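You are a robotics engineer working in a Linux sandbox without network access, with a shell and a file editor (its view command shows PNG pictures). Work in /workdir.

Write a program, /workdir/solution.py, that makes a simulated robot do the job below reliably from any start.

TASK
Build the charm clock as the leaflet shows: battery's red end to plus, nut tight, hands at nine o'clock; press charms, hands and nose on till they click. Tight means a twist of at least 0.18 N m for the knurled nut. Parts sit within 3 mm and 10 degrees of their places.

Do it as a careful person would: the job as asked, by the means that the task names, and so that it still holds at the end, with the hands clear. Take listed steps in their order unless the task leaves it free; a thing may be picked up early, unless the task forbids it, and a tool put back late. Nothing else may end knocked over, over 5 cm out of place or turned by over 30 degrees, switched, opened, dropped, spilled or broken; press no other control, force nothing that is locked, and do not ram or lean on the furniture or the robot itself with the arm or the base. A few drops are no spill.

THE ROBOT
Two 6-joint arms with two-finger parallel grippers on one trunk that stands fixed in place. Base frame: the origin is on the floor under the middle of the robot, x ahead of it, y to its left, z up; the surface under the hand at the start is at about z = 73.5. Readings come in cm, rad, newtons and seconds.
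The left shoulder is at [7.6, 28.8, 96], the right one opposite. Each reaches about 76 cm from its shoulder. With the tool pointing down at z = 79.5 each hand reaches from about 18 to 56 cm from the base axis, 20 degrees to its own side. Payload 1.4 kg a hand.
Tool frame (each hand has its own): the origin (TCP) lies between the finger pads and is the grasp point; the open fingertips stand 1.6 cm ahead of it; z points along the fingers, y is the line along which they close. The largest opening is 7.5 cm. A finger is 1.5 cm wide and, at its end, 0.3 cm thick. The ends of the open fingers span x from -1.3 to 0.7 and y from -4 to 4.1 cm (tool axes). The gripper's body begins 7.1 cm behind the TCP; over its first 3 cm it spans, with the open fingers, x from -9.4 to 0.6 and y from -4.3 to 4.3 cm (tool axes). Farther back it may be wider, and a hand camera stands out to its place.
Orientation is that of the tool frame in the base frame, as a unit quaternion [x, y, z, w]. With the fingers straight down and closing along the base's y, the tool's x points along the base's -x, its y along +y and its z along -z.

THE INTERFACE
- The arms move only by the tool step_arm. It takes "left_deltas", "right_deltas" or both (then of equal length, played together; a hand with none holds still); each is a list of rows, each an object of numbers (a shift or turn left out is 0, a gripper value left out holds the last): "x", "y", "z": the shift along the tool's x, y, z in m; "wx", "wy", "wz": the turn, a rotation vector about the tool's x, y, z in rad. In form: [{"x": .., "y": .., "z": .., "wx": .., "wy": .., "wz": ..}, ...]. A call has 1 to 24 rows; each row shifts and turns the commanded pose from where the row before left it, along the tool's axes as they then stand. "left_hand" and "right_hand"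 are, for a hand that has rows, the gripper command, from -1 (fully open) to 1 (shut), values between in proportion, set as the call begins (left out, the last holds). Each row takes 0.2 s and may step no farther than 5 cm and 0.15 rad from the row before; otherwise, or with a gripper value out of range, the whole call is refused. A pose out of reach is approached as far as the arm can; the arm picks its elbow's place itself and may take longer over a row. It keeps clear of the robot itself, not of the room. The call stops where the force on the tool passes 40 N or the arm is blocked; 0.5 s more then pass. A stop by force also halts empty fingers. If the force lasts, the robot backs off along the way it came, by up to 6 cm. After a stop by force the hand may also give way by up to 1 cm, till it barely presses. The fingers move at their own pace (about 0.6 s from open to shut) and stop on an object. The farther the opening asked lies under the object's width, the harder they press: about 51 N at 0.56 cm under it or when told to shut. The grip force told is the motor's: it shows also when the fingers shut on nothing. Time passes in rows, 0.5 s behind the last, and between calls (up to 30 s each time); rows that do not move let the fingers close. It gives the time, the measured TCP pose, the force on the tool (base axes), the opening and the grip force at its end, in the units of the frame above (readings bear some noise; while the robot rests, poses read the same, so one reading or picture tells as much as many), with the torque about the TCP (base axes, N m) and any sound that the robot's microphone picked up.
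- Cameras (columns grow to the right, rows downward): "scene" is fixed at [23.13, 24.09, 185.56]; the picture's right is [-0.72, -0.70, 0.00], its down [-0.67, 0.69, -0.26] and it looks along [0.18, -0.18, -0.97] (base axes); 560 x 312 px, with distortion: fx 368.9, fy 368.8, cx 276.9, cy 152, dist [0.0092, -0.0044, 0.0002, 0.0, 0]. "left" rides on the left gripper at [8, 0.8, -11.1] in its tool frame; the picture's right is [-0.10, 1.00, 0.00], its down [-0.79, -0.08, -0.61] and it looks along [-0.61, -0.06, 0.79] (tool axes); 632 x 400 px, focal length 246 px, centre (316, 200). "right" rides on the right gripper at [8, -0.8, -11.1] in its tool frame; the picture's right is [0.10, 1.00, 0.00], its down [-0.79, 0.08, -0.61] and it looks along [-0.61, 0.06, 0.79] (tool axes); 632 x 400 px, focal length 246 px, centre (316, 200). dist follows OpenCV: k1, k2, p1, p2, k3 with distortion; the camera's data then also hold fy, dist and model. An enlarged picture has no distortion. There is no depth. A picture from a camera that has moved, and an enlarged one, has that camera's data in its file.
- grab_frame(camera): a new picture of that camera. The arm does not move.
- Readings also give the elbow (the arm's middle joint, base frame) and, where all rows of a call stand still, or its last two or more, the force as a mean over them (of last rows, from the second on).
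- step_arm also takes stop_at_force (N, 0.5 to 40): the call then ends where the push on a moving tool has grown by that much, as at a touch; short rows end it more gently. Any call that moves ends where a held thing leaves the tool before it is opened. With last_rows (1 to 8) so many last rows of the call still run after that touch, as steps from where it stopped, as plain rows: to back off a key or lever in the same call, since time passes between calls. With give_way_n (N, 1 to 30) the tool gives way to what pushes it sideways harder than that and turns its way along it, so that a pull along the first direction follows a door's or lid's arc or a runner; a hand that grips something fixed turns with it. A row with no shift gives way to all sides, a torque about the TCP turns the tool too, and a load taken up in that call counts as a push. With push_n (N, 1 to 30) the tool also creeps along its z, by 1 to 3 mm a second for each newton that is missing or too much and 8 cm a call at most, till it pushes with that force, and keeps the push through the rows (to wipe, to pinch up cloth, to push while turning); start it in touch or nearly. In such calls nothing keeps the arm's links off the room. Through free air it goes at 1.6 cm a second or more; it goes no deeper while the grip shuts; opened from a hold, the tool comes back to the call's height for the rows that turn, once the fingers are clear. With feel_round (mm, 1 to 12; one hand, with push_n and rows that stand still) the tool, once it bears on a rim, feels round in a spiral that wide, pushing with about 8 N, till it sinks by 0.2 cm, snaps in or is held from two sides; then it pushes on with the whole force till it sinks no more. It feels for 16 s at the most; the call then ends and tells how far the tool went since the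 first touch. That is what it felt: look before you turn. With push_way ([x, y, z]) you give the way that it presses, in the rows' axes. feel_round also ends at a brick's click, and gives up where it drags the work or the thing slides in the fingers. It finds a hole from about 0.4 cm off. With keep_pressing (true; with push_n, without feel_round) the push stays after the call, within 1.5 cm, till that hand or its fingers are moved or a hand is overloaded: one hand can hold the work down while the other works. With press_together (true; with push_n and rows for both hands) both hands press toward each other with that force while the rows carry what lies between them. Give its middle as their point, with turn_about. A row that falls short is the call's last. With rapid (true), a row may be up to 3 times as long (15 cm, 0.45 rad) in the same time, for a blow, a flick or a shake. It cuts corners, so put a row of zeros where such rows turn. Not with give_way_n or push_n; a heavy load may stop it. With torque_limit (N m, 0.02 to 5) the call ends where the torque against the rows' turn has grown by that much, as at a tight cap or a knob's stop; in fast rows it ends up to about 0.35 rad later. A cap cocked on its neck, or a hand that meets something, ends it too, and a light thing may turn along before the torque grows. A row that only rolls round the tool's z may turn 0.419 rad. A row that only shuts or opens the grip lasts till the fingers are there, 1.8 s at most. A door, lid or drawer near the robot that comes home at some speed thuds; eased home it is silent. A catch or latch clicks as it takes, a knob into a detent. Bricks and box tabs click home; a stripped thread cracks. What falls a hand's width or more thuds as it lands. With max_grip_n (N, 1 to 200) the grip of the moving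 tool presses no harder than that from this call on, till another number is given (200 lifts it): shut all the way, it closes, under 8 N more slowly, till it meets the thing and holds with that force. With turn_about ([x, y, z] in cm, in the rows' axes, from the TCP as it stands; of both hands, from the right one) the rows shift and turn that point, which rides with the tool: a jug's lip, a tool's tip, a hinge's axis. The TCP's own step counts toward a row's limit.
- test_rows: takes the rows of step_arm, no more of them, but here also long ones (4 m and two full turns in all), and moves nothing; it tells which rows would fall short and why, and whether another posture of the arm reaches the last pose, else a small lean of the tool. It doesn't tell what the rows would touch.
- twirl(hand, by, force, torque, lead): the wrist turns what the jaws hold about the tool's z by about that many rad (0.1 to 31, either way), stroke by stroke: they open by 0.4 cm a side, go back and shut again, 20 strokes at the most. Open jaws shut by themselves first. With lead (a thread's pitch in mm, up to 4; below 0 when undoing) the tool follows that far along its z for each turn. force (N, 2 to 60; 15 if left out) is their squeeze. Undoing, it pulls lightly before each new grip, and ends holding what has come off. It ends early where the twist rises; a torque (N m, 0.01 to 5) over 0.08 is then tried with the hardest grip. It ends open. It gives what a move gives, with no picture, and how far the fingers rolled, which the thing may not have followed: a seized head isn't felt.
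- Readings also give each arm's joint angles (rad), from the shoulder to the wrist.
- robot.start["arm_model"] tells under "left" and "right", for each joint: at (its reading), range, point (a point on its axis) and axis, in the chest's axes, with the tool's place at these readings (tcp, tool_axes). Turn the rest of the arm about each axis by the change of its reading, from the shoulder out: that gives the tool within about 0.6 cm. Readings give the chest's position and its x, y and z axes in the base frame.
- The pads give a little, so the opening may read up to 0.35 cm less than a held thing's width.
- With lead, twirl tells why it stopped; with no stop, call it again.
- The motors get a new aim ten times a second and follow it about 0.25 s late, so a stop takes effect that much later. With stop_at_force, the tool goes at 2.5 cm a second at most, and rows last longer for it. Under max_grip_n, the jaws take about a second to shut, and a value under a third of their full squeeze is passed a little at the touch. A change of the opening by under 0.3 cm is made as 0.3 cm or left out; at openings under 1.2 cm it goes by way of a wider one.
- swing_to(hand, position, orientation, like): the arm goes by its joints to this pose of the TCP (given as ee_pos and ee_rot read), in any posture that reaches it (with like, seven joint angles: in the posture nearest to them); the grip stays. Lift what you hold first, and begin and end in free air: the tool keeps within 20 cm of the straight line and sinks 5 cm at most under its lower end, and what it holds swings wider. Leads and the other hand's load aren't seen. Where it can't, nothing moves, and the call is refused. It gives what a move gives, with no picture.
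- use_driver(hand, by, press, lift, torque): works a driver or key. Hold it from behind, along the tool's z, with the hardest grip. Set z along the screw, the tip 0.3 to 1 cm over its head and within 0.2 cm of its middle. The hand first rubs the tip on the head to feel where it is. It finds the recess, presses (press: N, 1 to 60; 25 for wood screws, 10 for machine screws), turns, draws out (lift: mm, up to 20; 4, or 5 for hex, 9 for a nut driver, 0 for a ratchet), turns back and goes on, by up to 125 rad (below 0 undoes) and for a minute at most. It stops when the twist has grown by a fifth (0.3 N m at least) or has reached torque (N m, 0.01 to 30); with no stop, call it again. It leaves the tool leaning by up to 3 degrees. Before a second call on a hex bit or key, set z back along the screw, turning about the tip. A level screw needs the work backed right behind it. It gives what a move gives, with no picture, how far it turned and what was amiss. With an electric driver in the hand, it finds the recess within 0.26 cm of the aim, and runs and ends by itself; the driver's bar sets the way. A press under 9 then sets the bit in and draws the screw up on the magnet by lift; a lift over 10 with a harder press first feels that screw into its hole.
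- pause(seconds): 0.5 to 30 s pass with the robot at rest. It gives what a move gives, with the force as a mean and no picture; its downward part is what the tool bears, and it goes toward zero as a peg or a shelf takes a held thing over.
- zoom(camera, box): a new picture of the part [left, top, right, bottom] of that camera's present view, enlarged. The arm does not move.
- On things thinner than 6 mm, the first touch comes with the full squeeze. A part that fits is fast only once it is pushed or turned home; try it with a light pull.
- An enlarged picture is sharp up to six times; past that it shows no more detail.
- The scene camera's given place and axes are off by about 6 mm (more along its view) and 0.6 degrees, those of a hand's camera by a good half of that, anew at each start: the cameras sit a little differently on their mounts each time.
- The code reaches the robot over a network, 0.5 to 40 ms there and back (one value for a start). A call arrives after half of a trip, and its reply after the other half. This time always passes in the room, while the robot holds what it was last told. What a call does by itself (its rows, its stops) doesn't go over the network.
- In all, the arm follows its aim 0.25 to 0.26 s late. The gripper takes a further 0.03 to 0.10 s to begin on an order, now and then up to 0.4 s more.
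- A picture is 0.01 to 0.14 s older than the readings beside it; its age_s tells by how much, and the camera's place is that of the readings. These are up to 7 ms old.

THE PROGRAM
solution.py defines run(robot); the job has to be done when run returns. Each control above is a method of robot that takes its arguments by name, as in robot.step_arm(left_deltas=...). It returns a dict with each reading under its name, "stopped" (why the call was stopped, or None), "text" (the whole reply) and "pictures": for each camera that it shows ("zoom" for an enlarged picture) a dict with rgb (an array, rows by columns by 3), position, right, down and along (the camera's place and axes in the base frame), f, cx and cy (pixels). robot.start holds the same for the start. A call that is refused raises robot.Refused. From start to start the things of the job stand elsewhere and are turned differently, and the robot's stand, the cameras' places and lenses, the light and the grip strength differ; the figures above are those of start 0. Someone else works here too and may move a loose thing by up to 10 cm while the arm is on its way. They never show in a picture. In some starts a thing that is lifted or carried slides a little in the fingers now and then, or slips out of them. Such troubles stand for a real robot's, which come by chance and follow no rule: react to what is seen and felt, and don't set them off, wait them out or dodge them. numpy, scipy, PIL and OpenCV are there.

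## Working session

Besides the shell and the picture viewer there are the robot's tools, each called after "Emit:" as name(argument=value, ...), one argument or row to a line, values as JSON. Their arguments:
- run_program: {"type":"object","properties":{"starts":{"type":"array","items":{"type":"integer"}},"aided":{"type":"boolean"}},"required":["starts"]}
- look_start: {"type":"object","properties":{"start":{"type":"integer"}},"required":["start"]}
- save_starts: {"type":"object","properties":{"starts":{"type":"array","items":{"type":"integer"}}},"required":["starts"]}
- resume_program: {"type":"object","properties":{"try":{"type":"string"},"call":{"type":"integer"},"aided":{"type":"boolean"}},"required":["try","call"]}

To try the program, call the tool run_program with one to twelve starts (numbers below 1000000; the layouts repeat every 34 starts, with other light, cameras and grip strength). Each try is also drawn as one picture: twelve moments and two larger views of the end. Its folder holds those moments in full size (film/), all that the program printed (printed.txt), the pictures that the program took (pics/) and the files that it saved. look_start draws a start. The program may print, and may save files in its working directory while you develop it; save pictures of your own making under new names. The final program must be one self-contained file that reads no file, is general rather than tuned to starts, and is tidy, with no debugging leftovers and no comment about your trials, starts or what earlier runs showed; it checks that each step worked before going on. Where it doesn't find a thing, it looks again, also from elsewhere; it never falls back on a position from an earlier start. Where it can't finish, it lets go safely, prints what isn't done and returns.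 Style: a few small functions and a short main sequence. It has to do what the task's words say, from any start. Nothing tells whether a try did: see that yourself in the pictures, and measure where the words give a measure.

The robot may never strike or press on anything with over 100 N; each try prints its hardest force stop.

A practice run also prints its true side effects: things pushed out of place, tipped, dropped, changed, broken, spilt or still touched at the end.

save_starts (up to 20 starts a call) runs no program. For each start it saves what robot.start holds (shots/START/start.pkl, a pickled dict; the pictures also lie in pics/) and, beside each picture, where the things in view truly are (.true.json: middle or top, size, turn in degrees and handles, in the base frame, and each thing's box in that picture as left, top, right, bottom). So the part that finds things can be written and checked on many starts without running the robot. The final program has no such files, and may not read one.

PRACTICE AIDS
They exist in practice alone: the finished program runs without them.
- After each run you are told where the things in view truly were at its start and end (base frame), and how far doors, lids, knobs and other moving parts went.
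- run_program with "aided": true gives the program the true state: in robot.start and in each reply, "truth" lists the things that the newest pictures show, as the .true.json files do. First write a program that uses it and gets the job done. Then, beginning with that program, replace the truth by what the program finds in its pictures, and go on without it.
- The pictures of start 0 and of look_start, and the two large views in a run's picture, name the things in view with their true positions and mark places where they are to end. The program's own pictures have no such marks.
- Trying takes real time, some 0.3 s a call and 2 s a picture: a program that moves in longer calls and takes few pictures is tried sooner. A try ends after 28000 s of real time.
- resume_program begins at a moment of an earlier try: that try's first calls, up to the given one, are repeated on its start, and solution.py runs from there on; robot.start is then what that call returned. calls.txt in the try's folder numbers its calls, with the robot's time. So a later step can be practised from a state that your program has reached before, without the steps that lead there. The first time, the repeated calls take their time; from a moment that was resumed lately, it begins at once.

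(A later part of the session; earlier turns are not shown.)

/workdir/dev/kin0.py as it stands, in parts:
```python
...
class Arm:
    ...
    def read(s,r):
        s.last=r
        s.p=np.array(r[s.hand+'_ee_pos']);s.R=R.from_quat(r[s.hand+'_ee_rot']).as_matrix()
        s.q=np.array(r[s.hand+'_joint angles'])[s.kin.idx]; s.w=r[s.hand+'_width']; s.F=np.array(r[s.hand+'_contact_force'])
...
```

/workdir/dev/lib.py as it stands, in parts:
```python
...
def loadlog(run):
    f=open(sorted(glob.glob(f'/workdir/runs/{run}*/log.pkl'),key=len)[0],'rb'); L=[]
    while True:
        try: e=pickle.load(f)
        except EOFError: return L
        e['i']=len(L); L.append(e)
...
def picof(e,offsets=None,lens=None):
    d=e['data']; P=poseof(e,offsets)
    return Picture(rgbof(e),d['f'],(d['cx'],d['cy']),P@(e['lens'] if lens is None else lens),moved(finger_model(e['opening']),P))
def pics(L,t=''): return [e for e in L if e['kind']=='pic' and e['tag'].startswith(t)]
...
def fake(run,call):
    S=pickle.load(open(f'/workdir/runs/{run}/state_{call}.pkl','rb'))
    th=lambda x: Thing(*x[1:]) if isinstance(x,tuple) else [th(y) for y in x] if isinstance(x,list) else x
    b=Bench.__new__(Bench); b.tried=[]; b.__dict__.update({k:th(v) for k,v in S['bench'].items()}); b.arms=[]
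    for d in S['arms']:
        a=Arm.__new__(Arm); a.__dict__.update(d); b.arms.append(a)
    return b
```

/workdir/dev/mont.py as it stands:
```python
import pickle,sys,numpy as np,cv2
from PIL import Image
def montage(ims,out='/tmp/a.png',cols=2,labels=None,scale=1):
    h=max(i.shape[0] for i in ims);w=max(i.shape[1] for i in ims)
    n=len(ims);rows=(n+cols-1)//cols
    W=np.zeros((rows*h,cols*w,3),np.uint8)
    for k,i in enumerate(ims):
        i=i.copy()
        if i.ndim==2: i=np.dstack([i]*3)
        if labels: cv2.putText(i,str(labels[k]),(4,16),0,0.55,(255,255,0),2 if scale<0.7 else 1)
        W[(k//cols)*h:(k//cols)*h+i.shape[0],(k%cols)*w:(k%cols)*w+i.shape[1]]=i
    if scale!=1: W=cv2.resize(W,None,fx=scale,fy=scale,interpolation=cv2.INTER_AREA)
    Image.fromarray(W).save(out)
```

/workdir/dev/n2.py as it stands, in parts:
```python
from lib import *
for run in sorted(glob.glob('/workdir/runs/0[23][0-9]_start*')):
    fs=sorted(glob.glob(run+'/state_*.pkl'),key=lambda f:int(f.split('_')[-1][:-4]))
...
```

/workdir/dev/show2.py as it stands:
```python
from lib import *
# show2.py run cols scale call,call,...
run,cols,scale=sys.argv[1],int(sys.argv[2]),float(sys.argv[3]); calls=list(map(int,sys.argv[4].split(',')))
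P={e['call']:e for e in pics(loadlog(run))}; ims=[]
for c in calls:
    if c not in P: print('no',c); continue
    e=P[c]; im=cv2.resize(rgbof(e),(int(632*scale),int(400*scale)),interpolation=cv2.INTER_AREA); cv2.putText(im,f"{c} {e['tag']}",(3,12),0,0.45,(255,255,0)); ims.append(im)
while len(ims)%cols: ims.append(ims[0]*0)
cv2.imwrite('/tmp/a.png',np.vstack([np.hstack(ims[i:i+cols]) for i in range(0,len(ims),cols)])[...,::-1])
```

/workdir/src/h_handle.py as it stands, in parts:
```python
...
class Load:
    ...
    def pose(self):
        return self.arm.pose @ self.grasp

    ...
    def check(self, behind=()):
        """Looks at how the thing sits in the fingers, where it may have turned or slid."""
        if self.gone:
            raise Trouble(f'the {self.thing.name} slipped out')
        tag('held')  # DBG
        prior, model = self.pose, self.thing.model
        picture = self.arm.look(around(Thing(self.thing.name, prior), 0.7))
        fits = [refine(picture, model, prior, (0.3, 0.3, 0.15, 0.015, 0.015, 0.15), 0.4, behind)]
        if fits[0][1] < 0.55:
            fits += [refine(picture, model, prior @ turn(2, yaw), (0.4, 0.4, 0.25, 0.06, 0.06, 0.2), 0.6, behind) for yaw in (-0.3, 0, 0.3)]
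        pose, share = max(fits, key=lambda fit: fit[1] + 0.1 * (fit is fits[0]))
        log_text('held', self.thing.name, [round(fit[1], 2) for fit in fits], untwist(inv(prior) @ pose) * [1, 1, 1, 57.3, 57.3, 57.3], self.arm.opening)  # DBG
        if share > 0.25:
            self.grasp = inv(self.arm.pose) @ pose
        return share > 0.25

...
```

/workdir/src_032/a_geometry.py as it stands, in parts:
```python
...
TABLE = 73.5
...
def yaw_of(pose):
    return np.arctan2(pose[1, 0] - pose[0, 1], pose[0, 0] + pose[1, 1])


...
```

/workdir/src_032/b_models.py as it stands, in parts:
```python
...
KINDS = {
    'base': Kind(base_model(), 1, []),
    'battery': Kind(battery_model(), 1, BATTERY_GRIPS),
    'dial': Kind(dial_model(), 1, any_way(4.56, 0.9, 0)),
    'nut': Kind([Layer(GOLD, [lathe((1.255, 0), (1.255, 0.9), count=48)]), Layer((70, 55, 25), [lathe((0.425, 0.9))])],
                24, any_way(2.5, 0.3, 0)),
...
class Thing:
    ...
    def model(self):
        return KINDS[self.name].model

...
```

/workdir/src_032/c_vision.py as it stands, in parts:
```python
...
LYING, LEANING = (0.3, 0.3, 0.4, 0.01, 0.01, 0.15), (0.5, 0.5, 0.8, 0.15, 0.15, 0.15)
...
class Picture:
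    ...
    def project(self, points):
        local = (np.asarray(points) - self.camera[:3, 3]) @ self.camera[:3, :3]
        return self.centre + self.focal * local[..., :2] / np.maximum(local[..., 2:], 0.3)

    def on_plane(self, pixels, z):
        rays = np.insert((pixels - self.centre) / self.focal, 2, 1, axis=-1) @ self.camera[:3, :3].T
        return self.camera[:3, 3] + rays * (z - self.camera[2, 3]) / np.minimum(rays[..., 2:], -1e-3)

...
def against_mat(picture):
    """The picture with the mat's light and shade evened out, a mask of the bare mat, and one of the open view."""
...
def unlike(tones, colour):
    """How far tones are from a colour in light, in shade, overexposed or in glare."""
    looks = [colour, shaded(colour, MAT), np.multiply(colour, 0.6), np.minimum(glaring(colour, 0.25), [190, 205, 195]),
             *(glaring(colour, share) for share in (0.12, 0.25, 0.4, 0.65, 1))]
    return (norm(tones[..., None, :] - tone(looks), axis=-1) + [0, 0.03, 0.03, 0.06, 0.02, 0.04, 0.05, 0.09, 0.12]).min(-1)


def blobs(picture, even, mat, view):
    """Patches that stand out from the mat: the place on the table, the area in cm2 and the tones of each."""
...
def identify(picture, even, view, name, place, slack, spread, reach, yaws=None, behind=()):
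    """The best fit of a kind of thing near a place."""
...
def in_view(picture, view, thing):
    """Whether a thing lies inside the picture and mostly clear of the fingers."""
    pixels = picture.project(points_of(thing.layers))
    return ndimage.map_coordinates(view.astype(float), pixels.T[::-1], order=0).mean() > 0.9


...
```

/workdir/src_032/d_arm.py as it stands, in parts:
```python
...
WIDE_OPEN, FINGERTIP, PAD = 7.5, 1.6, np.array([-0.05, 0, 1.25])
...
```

View /tmp/a.png

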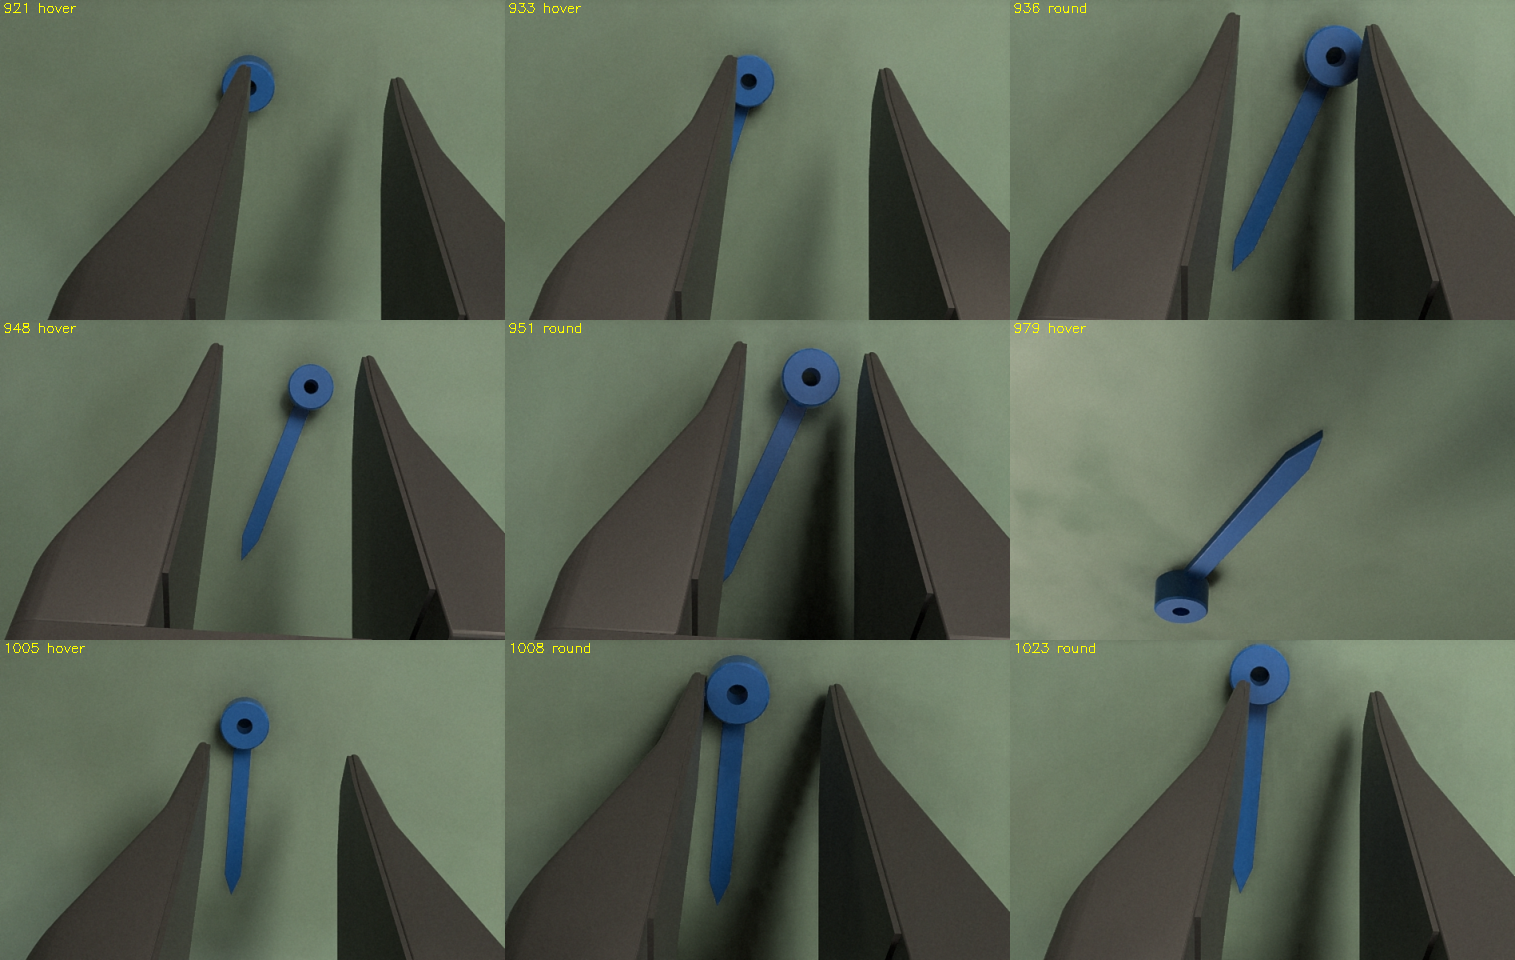

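View /workdir/runs/032_start7/film.png

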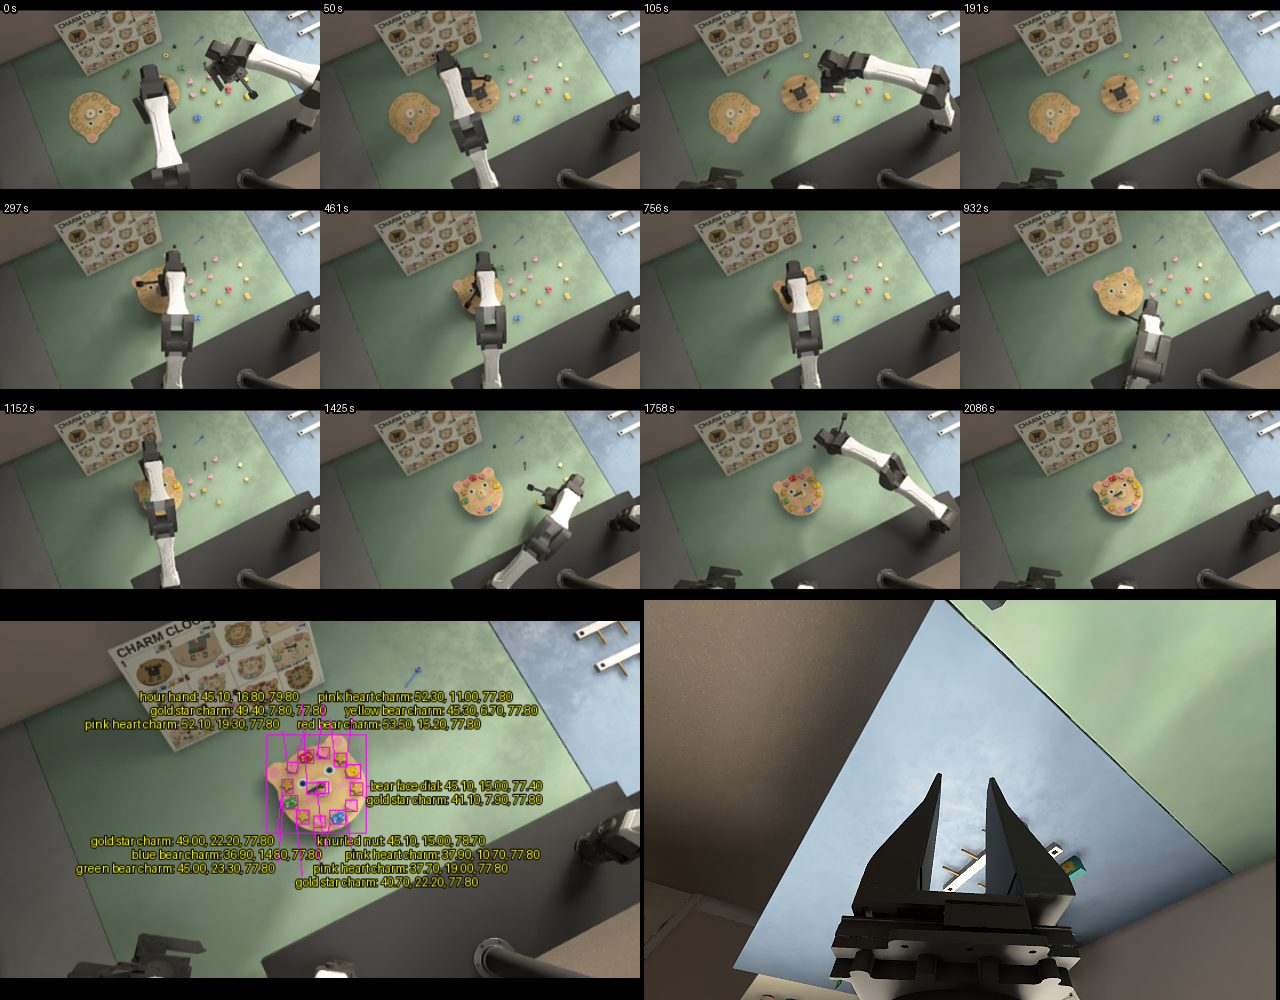

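```bash
cd /workdir/dev; cat q1.py; python q1.py 032_start7 917 952 | cut -c1-230; grep -E "cal " ../runs/032_start7/text.txt | tail -1 | cut -c1-300;  python - <<'E'
from lib import *
L=loadlog('032_start7')
for e in L:
    if e['call'] in (920,921,922,923,933,935,936,948,951): print(e['call'],e['kind'],e['reading'],e['pose'][:3,3], e.get('reply',{}).get('right_joint angles'))
E
```

```text
from lib import *
L=loadlog(sys.argv[1]); lo,hi=int(sys.argv[2]),int(sys.argv[3])
for e in L:
    if lo<=e['call']<=hi:
        if e['kind']=='step':
            r=e['reply']; s=e['side']
            print(e['call'],len(e['rows']),{k:v for k,v in e['options'].items()},'t',r['time'],'q',np.degrees(e['reading']).round(1),'pad',(e['pose']@np.r_[PAD,1])[:3],'F',r[s+'_contact_force'],'w',r[s+'_width'],(r['stopped'] or '')[:40], [l[:90] for l in r['text'].split('\n') if 'joints allow' in l])
        else: print(e['call'],'pic',e['tag'],e['data'].get('age_s'))
917 24 {} t 1693.4 q [ 53.    8.7  96.9  71.6  -2.  -11.5] pad [22.92 51.59 95.94] F [0.9, 1.3, -0.1] w 2.17  ["left joints allow a turn about the tool's z of: [1.92, -2.269]"]
918 4 {} t 1694.7 q [60.2  6.1 98.5 73.1 -2.  -6.3] pad [19.73 51.96 96.59] F [0.4, 0.4, 0.0] w 2.17  ["left joints allow a turn about the tool's z of: [2.094, -2.269]"]
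919 24 {'right_hand': 0.07199999999999995} t 1700.0 q [  4.   53.9  44.4  71.9 -13.5  83.6] pad [ 59.23 -34.62  89.9 ] F [0.1, 0.5, 0.4] w 3.48  ["right joints allow a turn about the tool's z of: [0.349, -0.524]"]
920 10 {'right_hand': 0.07199999999999995} t 1702.6 q [ 20.8  75.2  34.4  62.  -17.2 104.4] pad [ 63.53 -18.76  76.59] F [3.8, 1.5, -0.7] w 3.48  ["right joints allow a turn about the tool's z of: [0.175, -0.175]"]
921 pic hover 0.03
922 7 {'right_hand': 0.23199999999999998} t 1704.9 q [ 21.9  77.5  29.   62.5 -19.2 101.5] pad [ 64.55 -17.86  77.35] F [-16.0, -6.8, 4.6] w 2.9  ["right joints allow a turn about the tool's z of: [0.0, -0.175]"]
923 11 {} t 1706.1 q [ 22.7  77.6  34.6  61.5 -22.7 101.4] pad [ 62.87 -18.8   75.27] F [-0.2, 0.5, 1.4] w 2.87 stopped in row 4 (right hand): the arm w ["right joints allow a turn about the tool's z of: [0.175, -0.175]"]
924 3 {} t 1707.2 q [ 22.7  79.3  32.9  62.7 -21.4 101.4] pad [ 62.44 -18.63  74.18] F [4.3, 3.2, -0.9] w 2.87  ["right joints allow a turn about the tool's z of: [0.175, -0.175]"]
925 13 {} t 1710.4 q [ 22.3  65.1  35.6  73.9 -20.6 101.6] pad [ 60.86 -19.34  85.34] F [1.6, 1.1, -0.3] w 2.87  ["right joints allow a turn about the tool's z of: [0.175, -0.175]"]
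926 24 {} t 1715.8 q [-44.7  19.   83.1  74.5  -6.   21.5] pad [ 28.28 -54.55  96.44] F [0.1, 1.0, -0.1] w 2.87  ["right joints allow a turn about the tool's z of: [2.443, -1.745]"]
927 8 {} t 1717.9 q [-61.7   7.   97.3  73.1  -1.2   0.6] pad [ 20.01 -52.43  96.43] F [0.3, -0.8, 1.0] w 2.87  ["right joints allow a turn about the tool's z of: [2.094, -2.094]"]
928 17 {'left_hand': -1.0} t 1721.8 q [-20.3  24.6  94.3  49.2  -1.2  -4.3] pad [41.81 17.11 87.64] F [-0.2, 0.5, 0.1] w 7.51  ["left joints allow a turn about the tool's z of: [1.92, -2.094]"]
929 pic clock 0.03
930 17 {} t 1727.0 q [59.   7.3 96.7 73.6 -1.2 -5.9] pad [20.3  52.31 96.79] F [1.4, 0.9, 0.7] w 7.51  ["left joints allow a turn about the tool's z of: [2.094, -2.269]"]
931 24 {'right_hand': 0.07199999999999995} t 1732.3 q [  6.9  55.2  47.5  66.9 -22.4  78.1] pad [ 59.87 -34.4   88.94] F [-4.2, -0.3, -0.8] w 3.48  ["right joints allow a turn about the tool's z of: [0.524, -0.524]"]
932 10 {'right_hand': 0.07199999999999995} t 1734.9 q [ 24.5  78.   30.   60.9 -28.2  98. ] pad [ 64.6  -17.7   78.18] F [-3.3, -2.3, -0.5] w 3.48  ["right joints allow a turn about the tool's z of: [0.0, -0.175]"]
933 pic hover 0.048
934 7 {'right_hand': 0.23199999999999998} t 1737.3 q [ 25.1  81.6  29.1  55.8 -28.7 103.7] pad [ 65.78 -16.51  75.64] F [-4.0, -1.8, 1.0] w 2.87  ["right joints allow a turn about the tool's z of: [0.0, -0.175]"]
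935 7 {} t 1739.2 q [ 25.1  82.5  29.9  53.4 -30.1 104.3] pad [ 66.12 -16.72  74.83] F [1.4, 1.6, 2.4] w 2.87  ["right joints allow a turn about the tool's z of: [0.0, -0.175]"]
936 pic round 0.021
937 6 {} t 1741.0 q [ 25.   78.2  28.8  59.2 -29.4 104.4] pad [ 65.88 -16.75  79.01] F [-2.1, -1.4, -0.3] w 2.87  ["right joints allow a turn about the tool's z of: [0.0, -0.175]"]
938 7 {'right_hand': 0.23199999999999998} t 1743.0 q [ 25.   81.8  30.2  54.6 -28.4 103.9] pad [ 65.74 -16.6   74.93] F [-2.1, -1.5, 0.9] w 2.87  ["right joints allow a turn about the tool's z of: [0.0, -0.175]"]
939 7 {} t 1744.9 q [ 25.   81.9  31.9  52.9 -29.2 104.1] pad [ 65.67 -16.84  74.22] F [-0.7, -0.2, -0.5] w 2.87  ["right joints allow a turn about the tool's z of: [0.175, -0.175]"]
940 pic round 0.021
941 3 {} t 1746.1 q [ 25.   82.2  30.2  54.  -29.2 104.1] pad [ 65.83 -16.77  74.69] F [1.6, -0.3, 0.4] w 2.87  ["right joints allow a turn about the tool's z of: [0.0, -0.175]"]
942 3 {'max_grip_n': 6, 'right_hand': 1.0} t 1748.7 q [ 25.   81.8  31.4  53.1 -29.8 104.1] pad [ 65.91 -16.87  74.76] F [0.5, 1.4, 1.3] w 0.0  ["right joints allow a turn about the tool's z of: [0.0, -0.175]"]
943 3 {'max_grip_n': 200, 'right_hand': 1.0} t 1749.8 q [ 25.   81.7  31.5  53.  -29.8 104.1] pad [ 65.9  -16.88  74.76] F [0.0, 0.2, 0.8] w 0.0  ["right joints allow a turn about the tool's z of: [0.0, -0.175]"]
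944 3 {} t 1750.9 q [ 25.   81.5  30.3  54.2 -29.8 104.1] pad [ 65.99 -16.83  75.41] F [-3.1, -2.0, 0.8] w 0.0  ["right joints allow a turn about the tool's z of: [0.0, -0.175]"]
945 3 {'right_hand': 0.23199999999999998} t 1752.2 q [ 25.   82.   30.3  54.1 -29.8 104.1] pad [ 65.89 -16.87  75.01] F [1.9, 0.6, -1.1] w 2.9  ["right joints allow a turn about the tool's z of: [0.0, -0.175]"]
946 6 {} t 1754.0 q [ 25.   78.7  27.8  60.9 -29.7 104.1] pad [ 65.56 -16.98  78.94] F [-0.7, -0.8, -0.7] w 2.9  ["right joints allow a turn about the tool's z of: [0.0, -0.175]"]
947 12 {'right_hand': 0.07199999999999995} t 1757.9 q [ 27.2  75.6  40.8  46.7 -39.6 103.7] pad [ 66.07 -16.68  78.61] F [0.5, -0.8, 0.9] w 3.51  ["right joints allow a turn about the tool's z of: [0.349, -0.175]"]
948 pic hover 0.034
949 7 {'right_hand': 0.23199999999999998} t 1760.2 q [ 26.9  75.   51.1  35.7 -40.3 107.1] pad [ 65.56 -17.35  75.2 ] F [2.3, 2.0, -1.8] w 2.9  ["right joints allow a turn about the tool's z of: [0.698, -0.175]"]
950 7 {} t 1762.1 q [ 26.8  75.1  52.2  34.1 -40.3 108.4] pad [ 65.56 -17.43  74.65] F [-2.0, 1.1, 7.3] w 2.87  ["right joints allow a turn about the tool's z of: [0.698, 0.0]"]
951 pic round 0.048
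952 8 {} t 1764.4 q [ 26.5  70.2  55.2  36.4 -39.7 108.5] pad [ 65.17 -17.81  77.42] F [2.6, 1.2, -0.9] w 2.9  ["right joints allow a turn about the tool's z of: [0.873, 0.0]"]
[68] cal 8 0.38 [45.9  15.15] [ 0.37 -0.02  0.12  4.7   0.41  3.44] [-0.66 -0.15  0.82 -0.05 -0.38 -0.81  0.01  1.35 -1.   -0.55  0.06 -0.62 -0.12]
920 step [ 0.36  1.31  0.6   1.08 -0.3   1.82] [ 63.35 -18.48  77.8 ] [0.367, 1.318, 0.0, 0.59, 1.089, 1.871, -1.82]
921 pic [ 0.36  1.31  0.6   1.08 -0.3   1.82] [ 63.35 -18.48  77.8 ] None
922 step [ 0.38  1.35  0.51  1.09 -0.33  1.77] [ 64.3  -17.56  78.54] [0.386, 1.347, 0.0, 0.517, 1.086, 1.906, -1.772]
923 step [ 0.4   1.35  0.6   1.07 -0.4   1.77] [ 62.68 -18.4   76.44] [0.398, 1.358, 0.0, 0.593, 1.08, 1.967, -1.768]
933 pic [ 0.43  1.36  0.52  1.06 -0.49  1.71] [ 64.26 -17.25  79.3 ] None
935 step [ 0.44  1.44  0.52  0.93 -0.53  1.82] [ 65.71 -16.26  75.92] [0.435, 1.436, 0.0, 0.531, 0.927, 2.098, -1.82]
936 pic [ 0.44  1.44  0.52  0.93 -0.53  1.82] [ 65.71 -16.26  75.92] None
948 pic [ 0.47  1.32  0.71  0.81 -0.69  1.81] [ 65.54 -16.09  79.59] None
951 pic [ 0.47  1.31  0.91  0.6  -0.7   1.89] [ 65.01 -16.84  75.61] None
```

```bash
cd /workdir/dev; cat > n3.py <<'E'
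from lib import *
L=loadlog('032_start7'); P={e['call']:e for e in pics(L)}
for c in [921,933,936,940,948,951,955,959,963,975,979,982,994,1002,1005,1008,1020,1023,1039,1050,1053,1057,1069,1072]:
    e=P[c]; pic=picof(e); even,_,view=against_mat(pic)
    place=pic.on_plane(pic.size/2.,TABLE+0.4); place[2]=TABLE
    t=identify(pic,even,view,'minute hand',place,2.5,LYING,0.25)
    print(c,e['tag'],round(t.share,2),t.pose[:3,3]-[0,0,TABLE],np.degrees(yaw_of(t.pose)).round(1),'q',np.degrees(e['reading']).round(1),'dip',np.degrees(e['reading'][1:4].sum()).round(1))
E
python n3.py
```

```text
921 hover 0.95 [ 64.68 -17.29   0.07] 20.4 q [ 20.8  75.2  34.4  62.  -17.2 104.4] dip 171.5
933 hover 0.93 [ 65.76 -16.66   0.08] 20.7 q [ 24.5  78.   30.   60.9 -28.2  98. ] dip 168.9
936 round 0.98 [ 65.35 -17.23  -0.11] 20.8 q [ 25.1  82.5  29.9  53.4 -30.1 104.3] dip 165.8
940 round 0.95 [ 65.4  -17.51  -0.13] 21.3 q [ 25.   81.9  31.9  52.9 -29.2 104.1] dip 166.7
948 hover 0.97 [ 65.54 -17.52  -0.  ] 23.2 q [ 27.2  75.6  40.8  46.7 -39.6 103.7] dip 163.1
951 round 0.94 [ 65.44 -17.66  -0.17] 23.3 q [ 26.8  75.1  52.2  34.1 -40.3 108.4] dip 161.4
955 round 0.95 [ 65.34 -17.58  -0.12] 23.5 q [ 26.6  74.5  53.2  34.2 -39.8 108. ] dip 161.9
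959 round 0.96 [ 65.35 -17.64  -0.19] 23.5 q [ 26.8  73.6  55.3  32.2 -39.9 108.4] dip 161.2
963 round 0.95 [ 65.34 -17.66  -0.2 ] 23.3 q [ 26.6  74.6  53.2  32.  -39.7 108.2] dip 159.9
975 round 0.97 [ 65.34 -17.62  -0.17] 23.3 q [ 26.7  73.7  55.1  31.7 -39.9 108.1] dip 160.5
979 hover 0.45 [ 65.97 -18.62  -0.  ] 24.1 q [ 20.5  69.1  41.9  43.6 -38.3 -63.8] dip 154.6
982 round 0.0 [ 63.62 -13.85   0.  ] 0.0 q [ 19.9  73.1  42.9  39.4 -37.5 -63. ] dip 155.5
994 round 0.08 [ 66.47 -19.22   0.08] 33.2 q [ 20.4  70.   49.6  35.6 -37.2 -63. ] dip 155.2
1002 hover 0.57 [ 66.4  -19.23  -0.04] 45.4 q [ 20.4  66.7  46.   41.6 -37.1 -62.6] dip 154.4
1005 hover 0.95 [ 66.04 -18.22  -0.  ] 45.4 q [ 20.1  74.   35.1  59.5 -16.2 112.3] dip 168.6
1008 round 0.96 [ 66.81 -17.96  -0.03] 45.2 q [ 20.   80.6  29.7  57.3 -16.2 112.8] dip 167.6
1020 hover 0.97 [ 65.48 -18.63   0.02] 37.3 q [ 20.9  73.5  36.5  55.8 -20.6 110.7] dip 165.8
1023 round 0.95 [ 66.13 -18.98  -0.2 ] 36.6 q [ 22.2  81.2  30.2  59.1 -24.5 103. ] dip 170.5
1039 hover 0.98 [ 63.73 -20.92  -0.13] 25.9 q [ 16.   72.4  31.1  68.8  -5.  107.5] dip 172.3
1050 hover 0.71 [ 63.87 -21.65  -0.43] 26.5 q [ 13.   66.9  46.2  46.6 -24.9 -58. ] dip 159.8
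1053 round 0.88 [ 62.95 -20.9   -0.02] 26.9 q [ 13.7  65.5  54.   37.9 -24.9 -56.9] dip 157.4
1057 hover 1.0 [ 63.99 -20.75   0.09] 26.2 q [ 20.8  75.6  32.1  64.1 -24.3  92.3] dip 171.8
1069 hover 0.97 [ 63.27 -21.27   0.03] 27.6 q [ 23.3  68.7  55.9  40.4 -40.8 101.4] dip 165.0
1072 round 0.97 [ 63.23 -21.27  -0.15] 27.8 q [ 24.5  69.6  63.5  31.1 -40.8 103.3] dip 164.3
```

```bash
cd /workdir/dev; python show2.py 032_start16 3 0.8 734,746,783,824,827,831,963,966,970; python - <<'E'
from lib import *
L=loadlog('032_start16')
for e in L:
    if e['call'] in (746,754,755,756,757,758,759,760,761,762,824,963) and e['truth']:
        print(e['call'],e['kind'],e['tag'],(e['pose']@np.r_[PAD,1])[:3],[(t['centre'],t['yaw'],t['tilt'],t['foot_top_z']) for t in e['truth'] if 'star' in t['name'] and t['centre'][1]>-26])
print([t for t in L[-5]['truth'] if 'star' in t['name']][:1])
E
grep -h -c "left the tool" ../runs/0{29,31,32}*/text.txt | tr '\n' ' '
```

```text
746 pic hover [ 39.63 -16.57  79.29] [([50.7, -10.1, 74.0], 43.0, 0, [73.5, 74.6]), ([36.4, -25.8, 74.0], 116.0, 0, [73.5, 74.6]), ([39.9, -16.8, 74.0], 21.0, 0, [73.5, 74.6])]
754 step held [ 39.59 -16.7   78.33] [([50.7, -10.1, 74.0], 43.0, 0, [73.5, 74.6]), ([36.4, -25.8, 74.0], 116.0, 0, [73.5, 74.6]), ([39.9, -16.9, 77.5], 27.0, 0, [76.9, 78.0])]
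755 step held [ 42.29 -13.41  85.52] [([50.7, -10.1, 74.0], 43.0, 0, [73.5, 74.6]), ([36.4, -25.8, 74.0], 116.0, 0, [73.5, 74.6]), ([45.8, -22.0, 74.0], 118.0, 180, [73.5, 74.6])]
756 pic held [ 42.29 -13.41  85.52] [([50.7, -10.1, 74.0], 43.0, 0, [73.5, 74.6]), ([36.4, -25.8, 74.0], 116.0, 0, [73.5, 74.6]), ([45.8, -22.0, 74.0], 118.0, 180, [73.5, 74.6])]
757 step held [39.35 -4.75 91.62] [([50.7, -10.1, 74.0], 43.0, 0, [73.5, 74.6]), ([36.4, -25.8, 74.0], 116.0, 0, [73.5, 74.6]), ([45.8, -22.0, 74.0], 118.0, 180, [73.5, 74.6])]
758 pic around [39.35 -4.75 91.62] [([50.7, -10.1, 74.0], 43.0, 0, [73.5, 74.6]), ([36.4, -25.8, 74.0], 116.0, 0, [73.5, 74.6]), ([45.8, -22.0, 74.0], 118.0, 180, [73.5, 74.6])]
759 step around [34.46  8.17 88.24] [([50.7, -10.1, 74.0], 43.0, 0, [73.5, 74.6]), ([36.4, -25.8, 74.0], 116.0, 0, [73.5, 74.6]), ([45.8, -22.0, 74.0], 118.0, 180, [73.5, 74.6])]
760 pic around [34.46  8.17 88.24] [([50.7, -10.1, 74.0], 43.0, 0, [73.5, 74.6]), ([36.4, -25.8, 74.0], 116.0, 0, [73.5, 74.6]), ([45.8, -22.0, 74.0], 118.0, 180, [73.5, 74.6])]
761 step around [41.82 11.81 88.11] [([50.7, -10.1, 74.0], 43.0, 0, [73.5, 74.6]), ([36.4, -25.8, 74.0], 116.0, 0, [73.5, 74.6]), ([45.8, -22.0, 74.0], 118.0, 180, [73.5, 74.6])]
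762 pic clock [41.82 11.81 88.11] [([50.7, -10.1, 74.0], 43.0, 0, [73.5, 74.6]), ([36.4, -25.8, 74.0], 116.0, 0, [73.5, 74.6]), ([45.8, -22.0, 74.0], 118.0, 180, [73.5, 74.6])]
824 pic hover [ 46.33 -22.49  79.29] [([50.7, -10.1, 74.0], 43.0, 0, [73.5, 74.6]), ([49.8, 17.2, 77.8], -19.0, 0, [77.2, 78.3]), ([45.8, -22.0, 74.0], 118.0, 180, [73.5, 74.6])]
963 pic hover [29.86  2.34 78.43] [([50.7, -10.1, 74.0], 43.0, 0, [73.5, 74.6]), ([49.8, 17.3, 77.8], -19.0, 0, [77.2, 78.3]), ([30.1, 2.0, 74.0], -80.0, 180, [73.5, 74.6])]
[{'name': 'gold star charm', 'centre': [50.7, -10.1, 74.0], 'size': [2.9, 2.8, 1.1], 'yaw': 43.0, 'tilt': 0, 'foot_top_z': [73.5, 74.6]}]
0 0 0 0 0 0 0 0 0 0 0 0 0 0 2 0 3 0 1 2 0 0 4 2 0 0 0 0 0 0 0 0 
```

View /tmp/a.png

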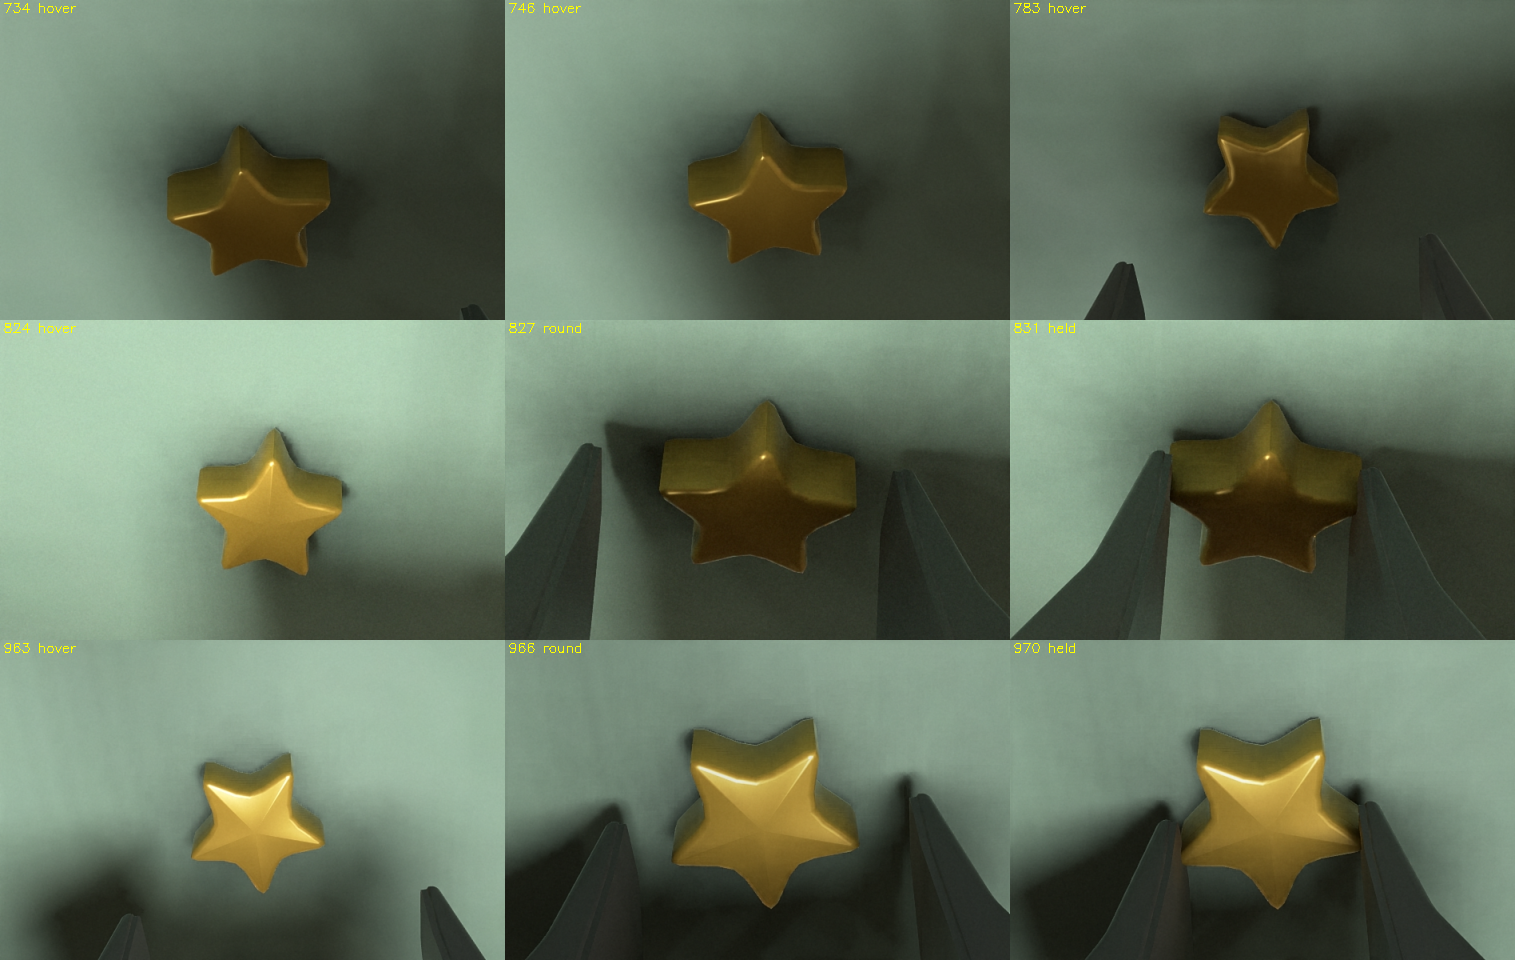

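```bash
cd /workdir/dev; cat > n4.py <<'E'
from lib import *
for run in sorted(glob.glob('/workdir/runs/0[23][0-9]_start*')):
    try: T=open(run+'/text.txt').read().split('\n')
    except: continue
    ev=[int(l[1:l.index(']')]) for l in T if ('>>' in l and 'left the tool' in l) or 'slipped out' in l]
    if not ev: continue
    L=loadlog(run.split('/')[-1]); byc={e['call']:e for e in L}
    for c in ev:
        step=[l.split(None,3)[-1] for l in T if 'STEP' in l and int(l[1:l.index(']')])<=c]
        route=[l for l in T if '] route' in l and int(l[1:l.index(']')])<=c][-1]
        name=route.split('route ')[1].split(' [')[0]
        e=byc[c]; p=byc.get(c-1)
        if not e['truth']: print(run[-12:],c,name,'unaided'); continue
        old={(t['name'],tuple(t['centre'])) for t in p['truth']}
        new=[(t['name'][:12],t['centre'],t['yaw'],t['tilt']) for k in (c+3,) if k in byc for t in byc[k]['truth'] if (t['name'],tuple(t['centre'])) not in old and name.split()[0] in t['name']]
        print(run[-12:],c,name,'rows',len(e.get('rows',[])),(e['reply']['stopped'] or '')[:18] if 'reply' in e else '','from',(p['pose']@np.r_[PAD,1])[:3],'to',(e['pose']@np.r_[PAD,1])[:3],new)
E
python n4.py
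```

```text
Traceback (most recent call last):
  File "/workdir/dev/n4.py", line 10, in <module>
    route=[l for l in T if '] route' in l and int(l[1:l.index(']')])<=c][-1]
          ~~~~~~~~~~~~~~~~~~~~~~~~~~~~~~~~~~~~~~~~~~~~~~~~~~~~~~~~~~~~~~^^^^
IndexError: list index out of range
```

```bash
cd /workdir/dev; sed -i 's|route=\[l for l in T if \(.*\)\]\[-1\]$|route=(["route ? ["]+[l for l in T if \1])[-1]|' n4.py; python n4.py 2>&1 | cut -c1-230
```

```text
s/024_start2 354 ? rows 5 stopped in row 5 ( from [46.93  4.61 78.49] to [47.9   4.32 78.73] []
s/024_start2 355 ? rows 5 stopped in row 1 ( from [47.9   4.32 78.73] to [47.83  4.32 78.65] []
s/028_start0 137 dial rows 24 stopped in row 3 ( from [50.67 30.91 78.21] to [50.75 29.67 85.65] [('bear face di', [50.1, 30.9, 74.3], 18.0, 0)]
s/028_start1 119 battery rows 5 stopped in row 5 ( from [45.31 10.08 77.81] to [45.23 10.06 76.75] [('clock batter', [45.2, 10.0, 75.7], -90.0, 15)]
/031_start10 109 battery rows 22 stopped in row 22  from [63.89 24.79 77.76] to [52.3  31.67 76.04] [('clock batter', [51.0, 31.4, 74.2], -90.0, 41)]
/031_start12 142 dial rows 24 stopped in row 3 ( from [33.59 38.27 78.54] to [34.2  37.83 85.49] [('bear face di', [34.1, 37.9, 74.3], 70.0, 0)]
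/031_start12 795 star rows 3 stopped in row 3 ( from [ 35.95 -19.65  74.9 ] to [ 36.02 -19.82  75.28] [('gold star ch', [36.6, -20.9, 74.0], -46.0, 0)]
s/031_start5 672 heart rows 3 stopped in row 2 ( from [ 45.65 -12.89  75.05] to [ 45.7  -12.98  75.48] [('pink heart c', [45.7, -13.6, 74.0], -88.0, 0)]
s/031_start9 1221 star rows 3 stopped in row 3 ( from [ 34.59 -20.99  74.67] to [ 34.73 -21.43  75.43] [('gold star ch', [33.9, -20.5, 74.0], -12.0, 0)]
s/031_start9 1327 star rows 3 stopped in row 2 ( from [ 53.1  -18.75  74.45] to [ 53.1  -18.75  74.45] [('gold star ch', [54.5, -19.1, 74.0], -50.0, 0)]
/032_start16 197 nut rows 8 stopped in row 8 ( from [20.26  5.44 74.33] to [20.12  5.59 78.19] [('knurled nut', [19.3, 3.3, 73.9], -74.0, 0)]
/032_start16 755 star rows 19 stopped in row 5 ( from [ 39.59 -16.7   78.33] to [ 42.29 -13.41  85.52] [('gold star ch', [45.8, -22.0, 74.0], 118.0, 180)]
/032_start17 166 battery rows 22 stopped in row 21  from [31.29 20.24 77.64] to [45.9   5.14 77.9 ] [('clock batter', [45.3, 5.0, 76.0], -94.0, 69)]
```

```bash
cd /workdir/dev; cat > n5.py <<'E'
from lib import *
run=sys.argv[1]; name=sys.argv[2]; p=np.array([float(sys.argv[3]),float(sys.argv[4]),TABLE+0.5]); hi=int(sys.argv[5])
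L=loadlog(run); ims=[]
for e in pics(L):
    if e['call']<hi and e['tag'] in('tile','around'):
        pic=picof(e); u=pic.project(p)
        if (u>0).all() and (u<pic.size).all():
            even,mat,view=against_mat(pic)
            t=identify(pic,even,view,name,p-[0,0,.5],1,LYING,0.2)
            B=[(b[0][:2],round(b[1],1),np.mean(unlike(b[2],KINDS[name].model[0].colour)<0.3).round(2)) for b in blobs(pic,even,mat,view) if norm(b[0][:2]-p[:2])<6]
            print(e['call'],e['side'],u,round(t.share,2),round(t.likeness,2),in_view(pic,view,t),B)
            im=pic.rgb.copy(); im[~mat&view]=im[~mat&view]*[1,1,0.6]; cv2.circle(im,tuple(map(int,u)),30,(255,0,0)); cv2.putText(im,str(e['call']),(3,14),0,0.5,(255,255,0)); ims.append(cv2.resize(im,None,fx=0.7,fy=0.7))
ims=ims[:9]
while len(ims)%3: ims.append(ims[0]*0)
cv2.imwrite('/tmp/a.png',np.vstack([np.hstack(ims[i:i+3]) for i in range(0,len(ims),3)])[...,::-1])
E
python n5.py 032_start3 "yellow bear" 22.4 -22.2 570; grep LOOSE ../runs/032_start*/text.txt | sed -E 's/.*start([0-9]+).*LOOSE/\1/' | python -c "
import sys,collections
need=collections.Counter(['battery','dial','nut','green bear','blue bear','yellow bear','red bear','hour hand','minute hand','nose']+['heart','star']*4)
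for l in sys.stdin:
    k,r=l.split(' ',1); c=collections.Counter(eval(r)); print(k,'missing',dict(need-c),'extra',dict(c-need))"
```

```text
37 left [ 24.32 221.02] 0.93 0.38 False [(array([ 21.96, -21.97]), np.float64(10.6), np.float64(0.85))]
75 right [627.73 164.62] 0.8 0.23 False [(array([ 21.78, -22.74]), np.float64(6.0), np.float64(0.97))]
76 right [311.73 164.62] 0.68 0.31 True [(array([ 21.92, -22.24]), np.float64(9.5), np.float64(0.93))]
14 missing {} extra {}
15 missing {} extra {}
16 missing {} extra {}
17 missing {} extra {}
18 missing {} extra {}
19 missing {} extra {}
2 missing {} extra {}
3 missing {'yellow bear': 1} extra {'nut': 1}
4 missing {} extra {}
6 missing {} extra {}
7 missing {} extra {}
8 missing {} extra {'hour hand': 1}
```

View /tmp/a.png

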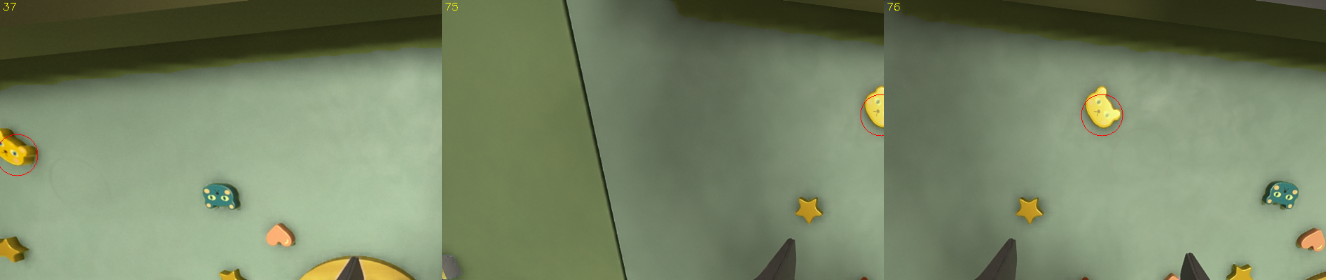

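```bash
cd /workdir/dev; python - <<'E'
from lib import *
b=fake('032_start3',81)
for t in b.loose:
    if t.name=='nut': print(t.name,t.pose[:3,3],round(t.share,2),round(t.likeness,2))
b=fake('032_start8',[int(f.split('_')[-1][:-4]) for f in sorted(glob.glob('/workdir/runs/032_start8/state_*'),key=lambda f:int(f.split('_')[-1][:-4]))][0])
for t in b.loose:
    if 'hand' in t.name: print(t.name,t.pose[:3,3],round(t.share,2),round(t.likeness,2))
E
cd ../runs; awk -F'[][]' '$2<=176' 032_start15/text.txt | grep -E "seen|large|TROUBLE|cal " | cut -c1-100 | awk '/seen/{printf "%s/%s ",$3,$4;next} /cal /{printf "(%s) ",$4;next}{print}'; echo; echo --- 14;  awk -F'[][]' '$2>=572 && $2<=640' 032_start14/text.txt | grep -v -E "near|clock|round" | cut -c1-170 | head -60
```

```text
nut [ 22.12 -22.2   73.52] 0.68 0.35
nut [60.67  6.02 73.43] 1.0 0.54
hour hand [81.21 18.21 73.43] 0.76 0.13
hour hand [ 61.19 -12.54  73.47] 1.0 0.53
minute hand [ 63.62 -22.78  73.46] 0.96 0.48
[3] large base [0.35, 0.85, 0.15]
[6] large base [0.83]
0.83/0.91 (0.07) [9] large base [0.89]
0.89/0.93 (0.38) 0.83/0.89 (0.46) 0.85/0.97 (0.46) 0.88/0.97 (0.48) 0.9/0.95 (0.52) 0.88/0.99 (0.49) 0.93/0.98 (0.48) [34] large dial [0.93, 0.4, 0.45]
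[49] large base [0.92]
0.92/0.11 [52] large base [0.24]
None/0.1 [55] large base [0.91]
0.91/0.11 [58] large base [0.9]
0.9/0.13 [61] large base [0.93]
0.93/0.12 [64] large base [0.27]
None/0.13 [67] large base [0.94]
0.94/0.12 [70] large base [0.9]
0.9/0.09 [73] large base [0.91]
0.91/0.12 [76] large base [0.93]
0.93/0.43 (0.1) [79] large base [0.92, 0.29]
0.92/0.4 [82] large base [0.91, 0.12]
0.91/0.42 (1.0) 0.9/0.4 0.95/0.37 [88] TROUBLE the right arm could not be calibrated
[91] large base [0.37, 0.85, 0.17]
[94] large base [0.83]
0.83/0.95 (0.1) [97] large base [0.91]
0.91/0.94 (0.33) 0.83/0.88 (0.38) 0.86/0.97 (0.36) 0.87/0.95 (0.43) 0.86/0.98 (0.43) 0.89/0.97 (0.42) 0.85/0.96 (0.46) [134] large base [0.91]
0.91/0.34 [137] large base [0.93]
0.93/0.34 [140] large base [0.92]
0.92/0.27 [143] large base [0.91]
0.91/0.42 (0.15) [146] large base [0.93]
0.93/0.43 (0.55) 0.92/0.97 (1.74) 0.95/0.94 (1.75) 0.92/0.99 (1.81) 0.9/0.83 (1.76) 0.94/0.97 (1.68) 0.91/0.93 (1.61) 
--- 14
[572] truth [([54.1, -0.3, 77.8], [77.2, 78.3], -91.0, 0)] [54.17 -0.43 77.15] -91.4
[572] SNAP red bear
[572] STEP 7 heart
[572] route heart [ 37.48 -12.42] 1.35 left final pitch 30.0 width 2.4
[576] hover heart 0.91 0.38 0.9 [ 0.33 -0.01  0.09] 0.71 z 0.09
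[582] gripped 2.32 2.4 [-0.03 -0.12  0.15] 49.2
[583] held heart [0.61] [ 0.14  0.14 -0.06 -0.19  0.26  0.89] 2.32
[583]    grasp error [-0.18 -0.17  0.1 ] tips 0.66
[587] held heart [0.74] [ 0.09  0.09 -0.12 -0.36  0.56 -3.76] 2.32
[589]    down [ 0.2  1.2  0.1  0.5 -0.3  0.3] F [-2.3, 1.0, 3.3] 
[590]    touch [ 0.2  1.  -0.3  0.3 -0.3  0.3] F [-1.0, 0.3, 5.5] 
[591]    MISS heart left aim [0. 0.] miss [ 1.51 -1.27  0.26] tips 0.77
[596] held heart [0.8] [ 0.06  0.07 -0.03 -0.48 -0.17  0.03] 2.32
[598]    down [0.5 0.  1.4 0.2 0.2 0.1] F [0.0, 0.8, 1.0] 
[599]    down [ 1.5  2.1  1.8  0.7 -0.1  0.1] F [-0.5, 0.2, 1.2] 
[600]    down [ 1.3  2.5 -0.5  0.4 -0.7 -0. ] F [-1.5, 1.0, 3.1] 
[601]    touch [ 0.4  1.4 -1.4  0.3 -0.8 -0. ] F [-1.5, 0.9, 6.3] 
[602]    MISS heart left aim [-0.75  0.63] miss [ 2.27 -1.98 -0.33] tips 0.79
[607] held heart [0.77] [ 0.01 -0.02  0.03 -0.45 -0.26  1.18] 2.32
[609]    down [ 2.1  0.7  1.4  0.1 -0.3 -0.1] F [0.0, 0.1, 2.6] 
[610]    down [ 1.8  1.5  1.   0.5 -0.6 -0.1] F [-1.5, -0.5, 7.9] 
[611]    down [ 1.8  1.6  0.9  0.4 -0.5 -0.1] F [-2.9, 0.2, 5.8] 
[612]    touch [-0.4 -0.6  0.2  0.3 -0.4 -0. ] F [-2.4, 2.0, 8.1] 
[613]    MISS heart left aim [-1.75  1.62] miss [-0.7  -1.47  1.68] tips 0.76
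[614]    press 8 [-3.6, 0.4, 12.9] False
[615]    press 16 [-1.7, 1.6, 20.2] False
[616]    >> stopped in row 7 (left hand): the arm was blocked; the commanded pose is now the measured one
[616]    press 22 [-1.4, 1.8, 5.5] False
[621] held heart [0.7] [ 0.06  0.04 -0.03 -0.3   0.22 -1.81] 2.32
[623]    down [-0.4  0.4  1.1  0.1  0.   0.5] F [-0.7, 1.1, 4.2] 
[624]    down [-0.4  0.6  0.8  0.3  0.   0.4] F [-2.4, 0.5, 5.1] 
[625]    touch [-2.8 -1.3  0.2  0.  -0.   0.2] F [-1.9, 1.3, 7.9] 
[626]    MISS heart left aim [-1.41  2.36] miss [-0.65  3.2   1.43] tips 0.79
[631] held heart [0.73] [ 0.05  0.05 -0.03 -0.44  0.06  0.64] 2.32
[633]    down [-0.5 -0.1  2.4  0.3  0.2 -0.3] F [0.1, -0.3, 0.3] 
[634]    down [ 0.5  2.1  0.8  0.5 -0.4  0.1] F [-2.9, 1.6, 2.3] 
[635]    touch [-0.7  1.1  0.1  0.4 -0.5  0.1] F [-1.0, 0.4, 5.1] 
[636]    MISS heart left aim [-1.08  1.36] miss [1.39 0.01 1.01] tips 0.81
[637]    press 8 [-0.9, -0.9, 10.5] False
[638]    press 16 [-1.5, 0.3, 18.0] False
[639]    >> stopped in row 7 (left hand): the arm was blocked; the commanded pose is now the measured one
[639]    press 22 [-0.6, 0.0, 4.9] False
```

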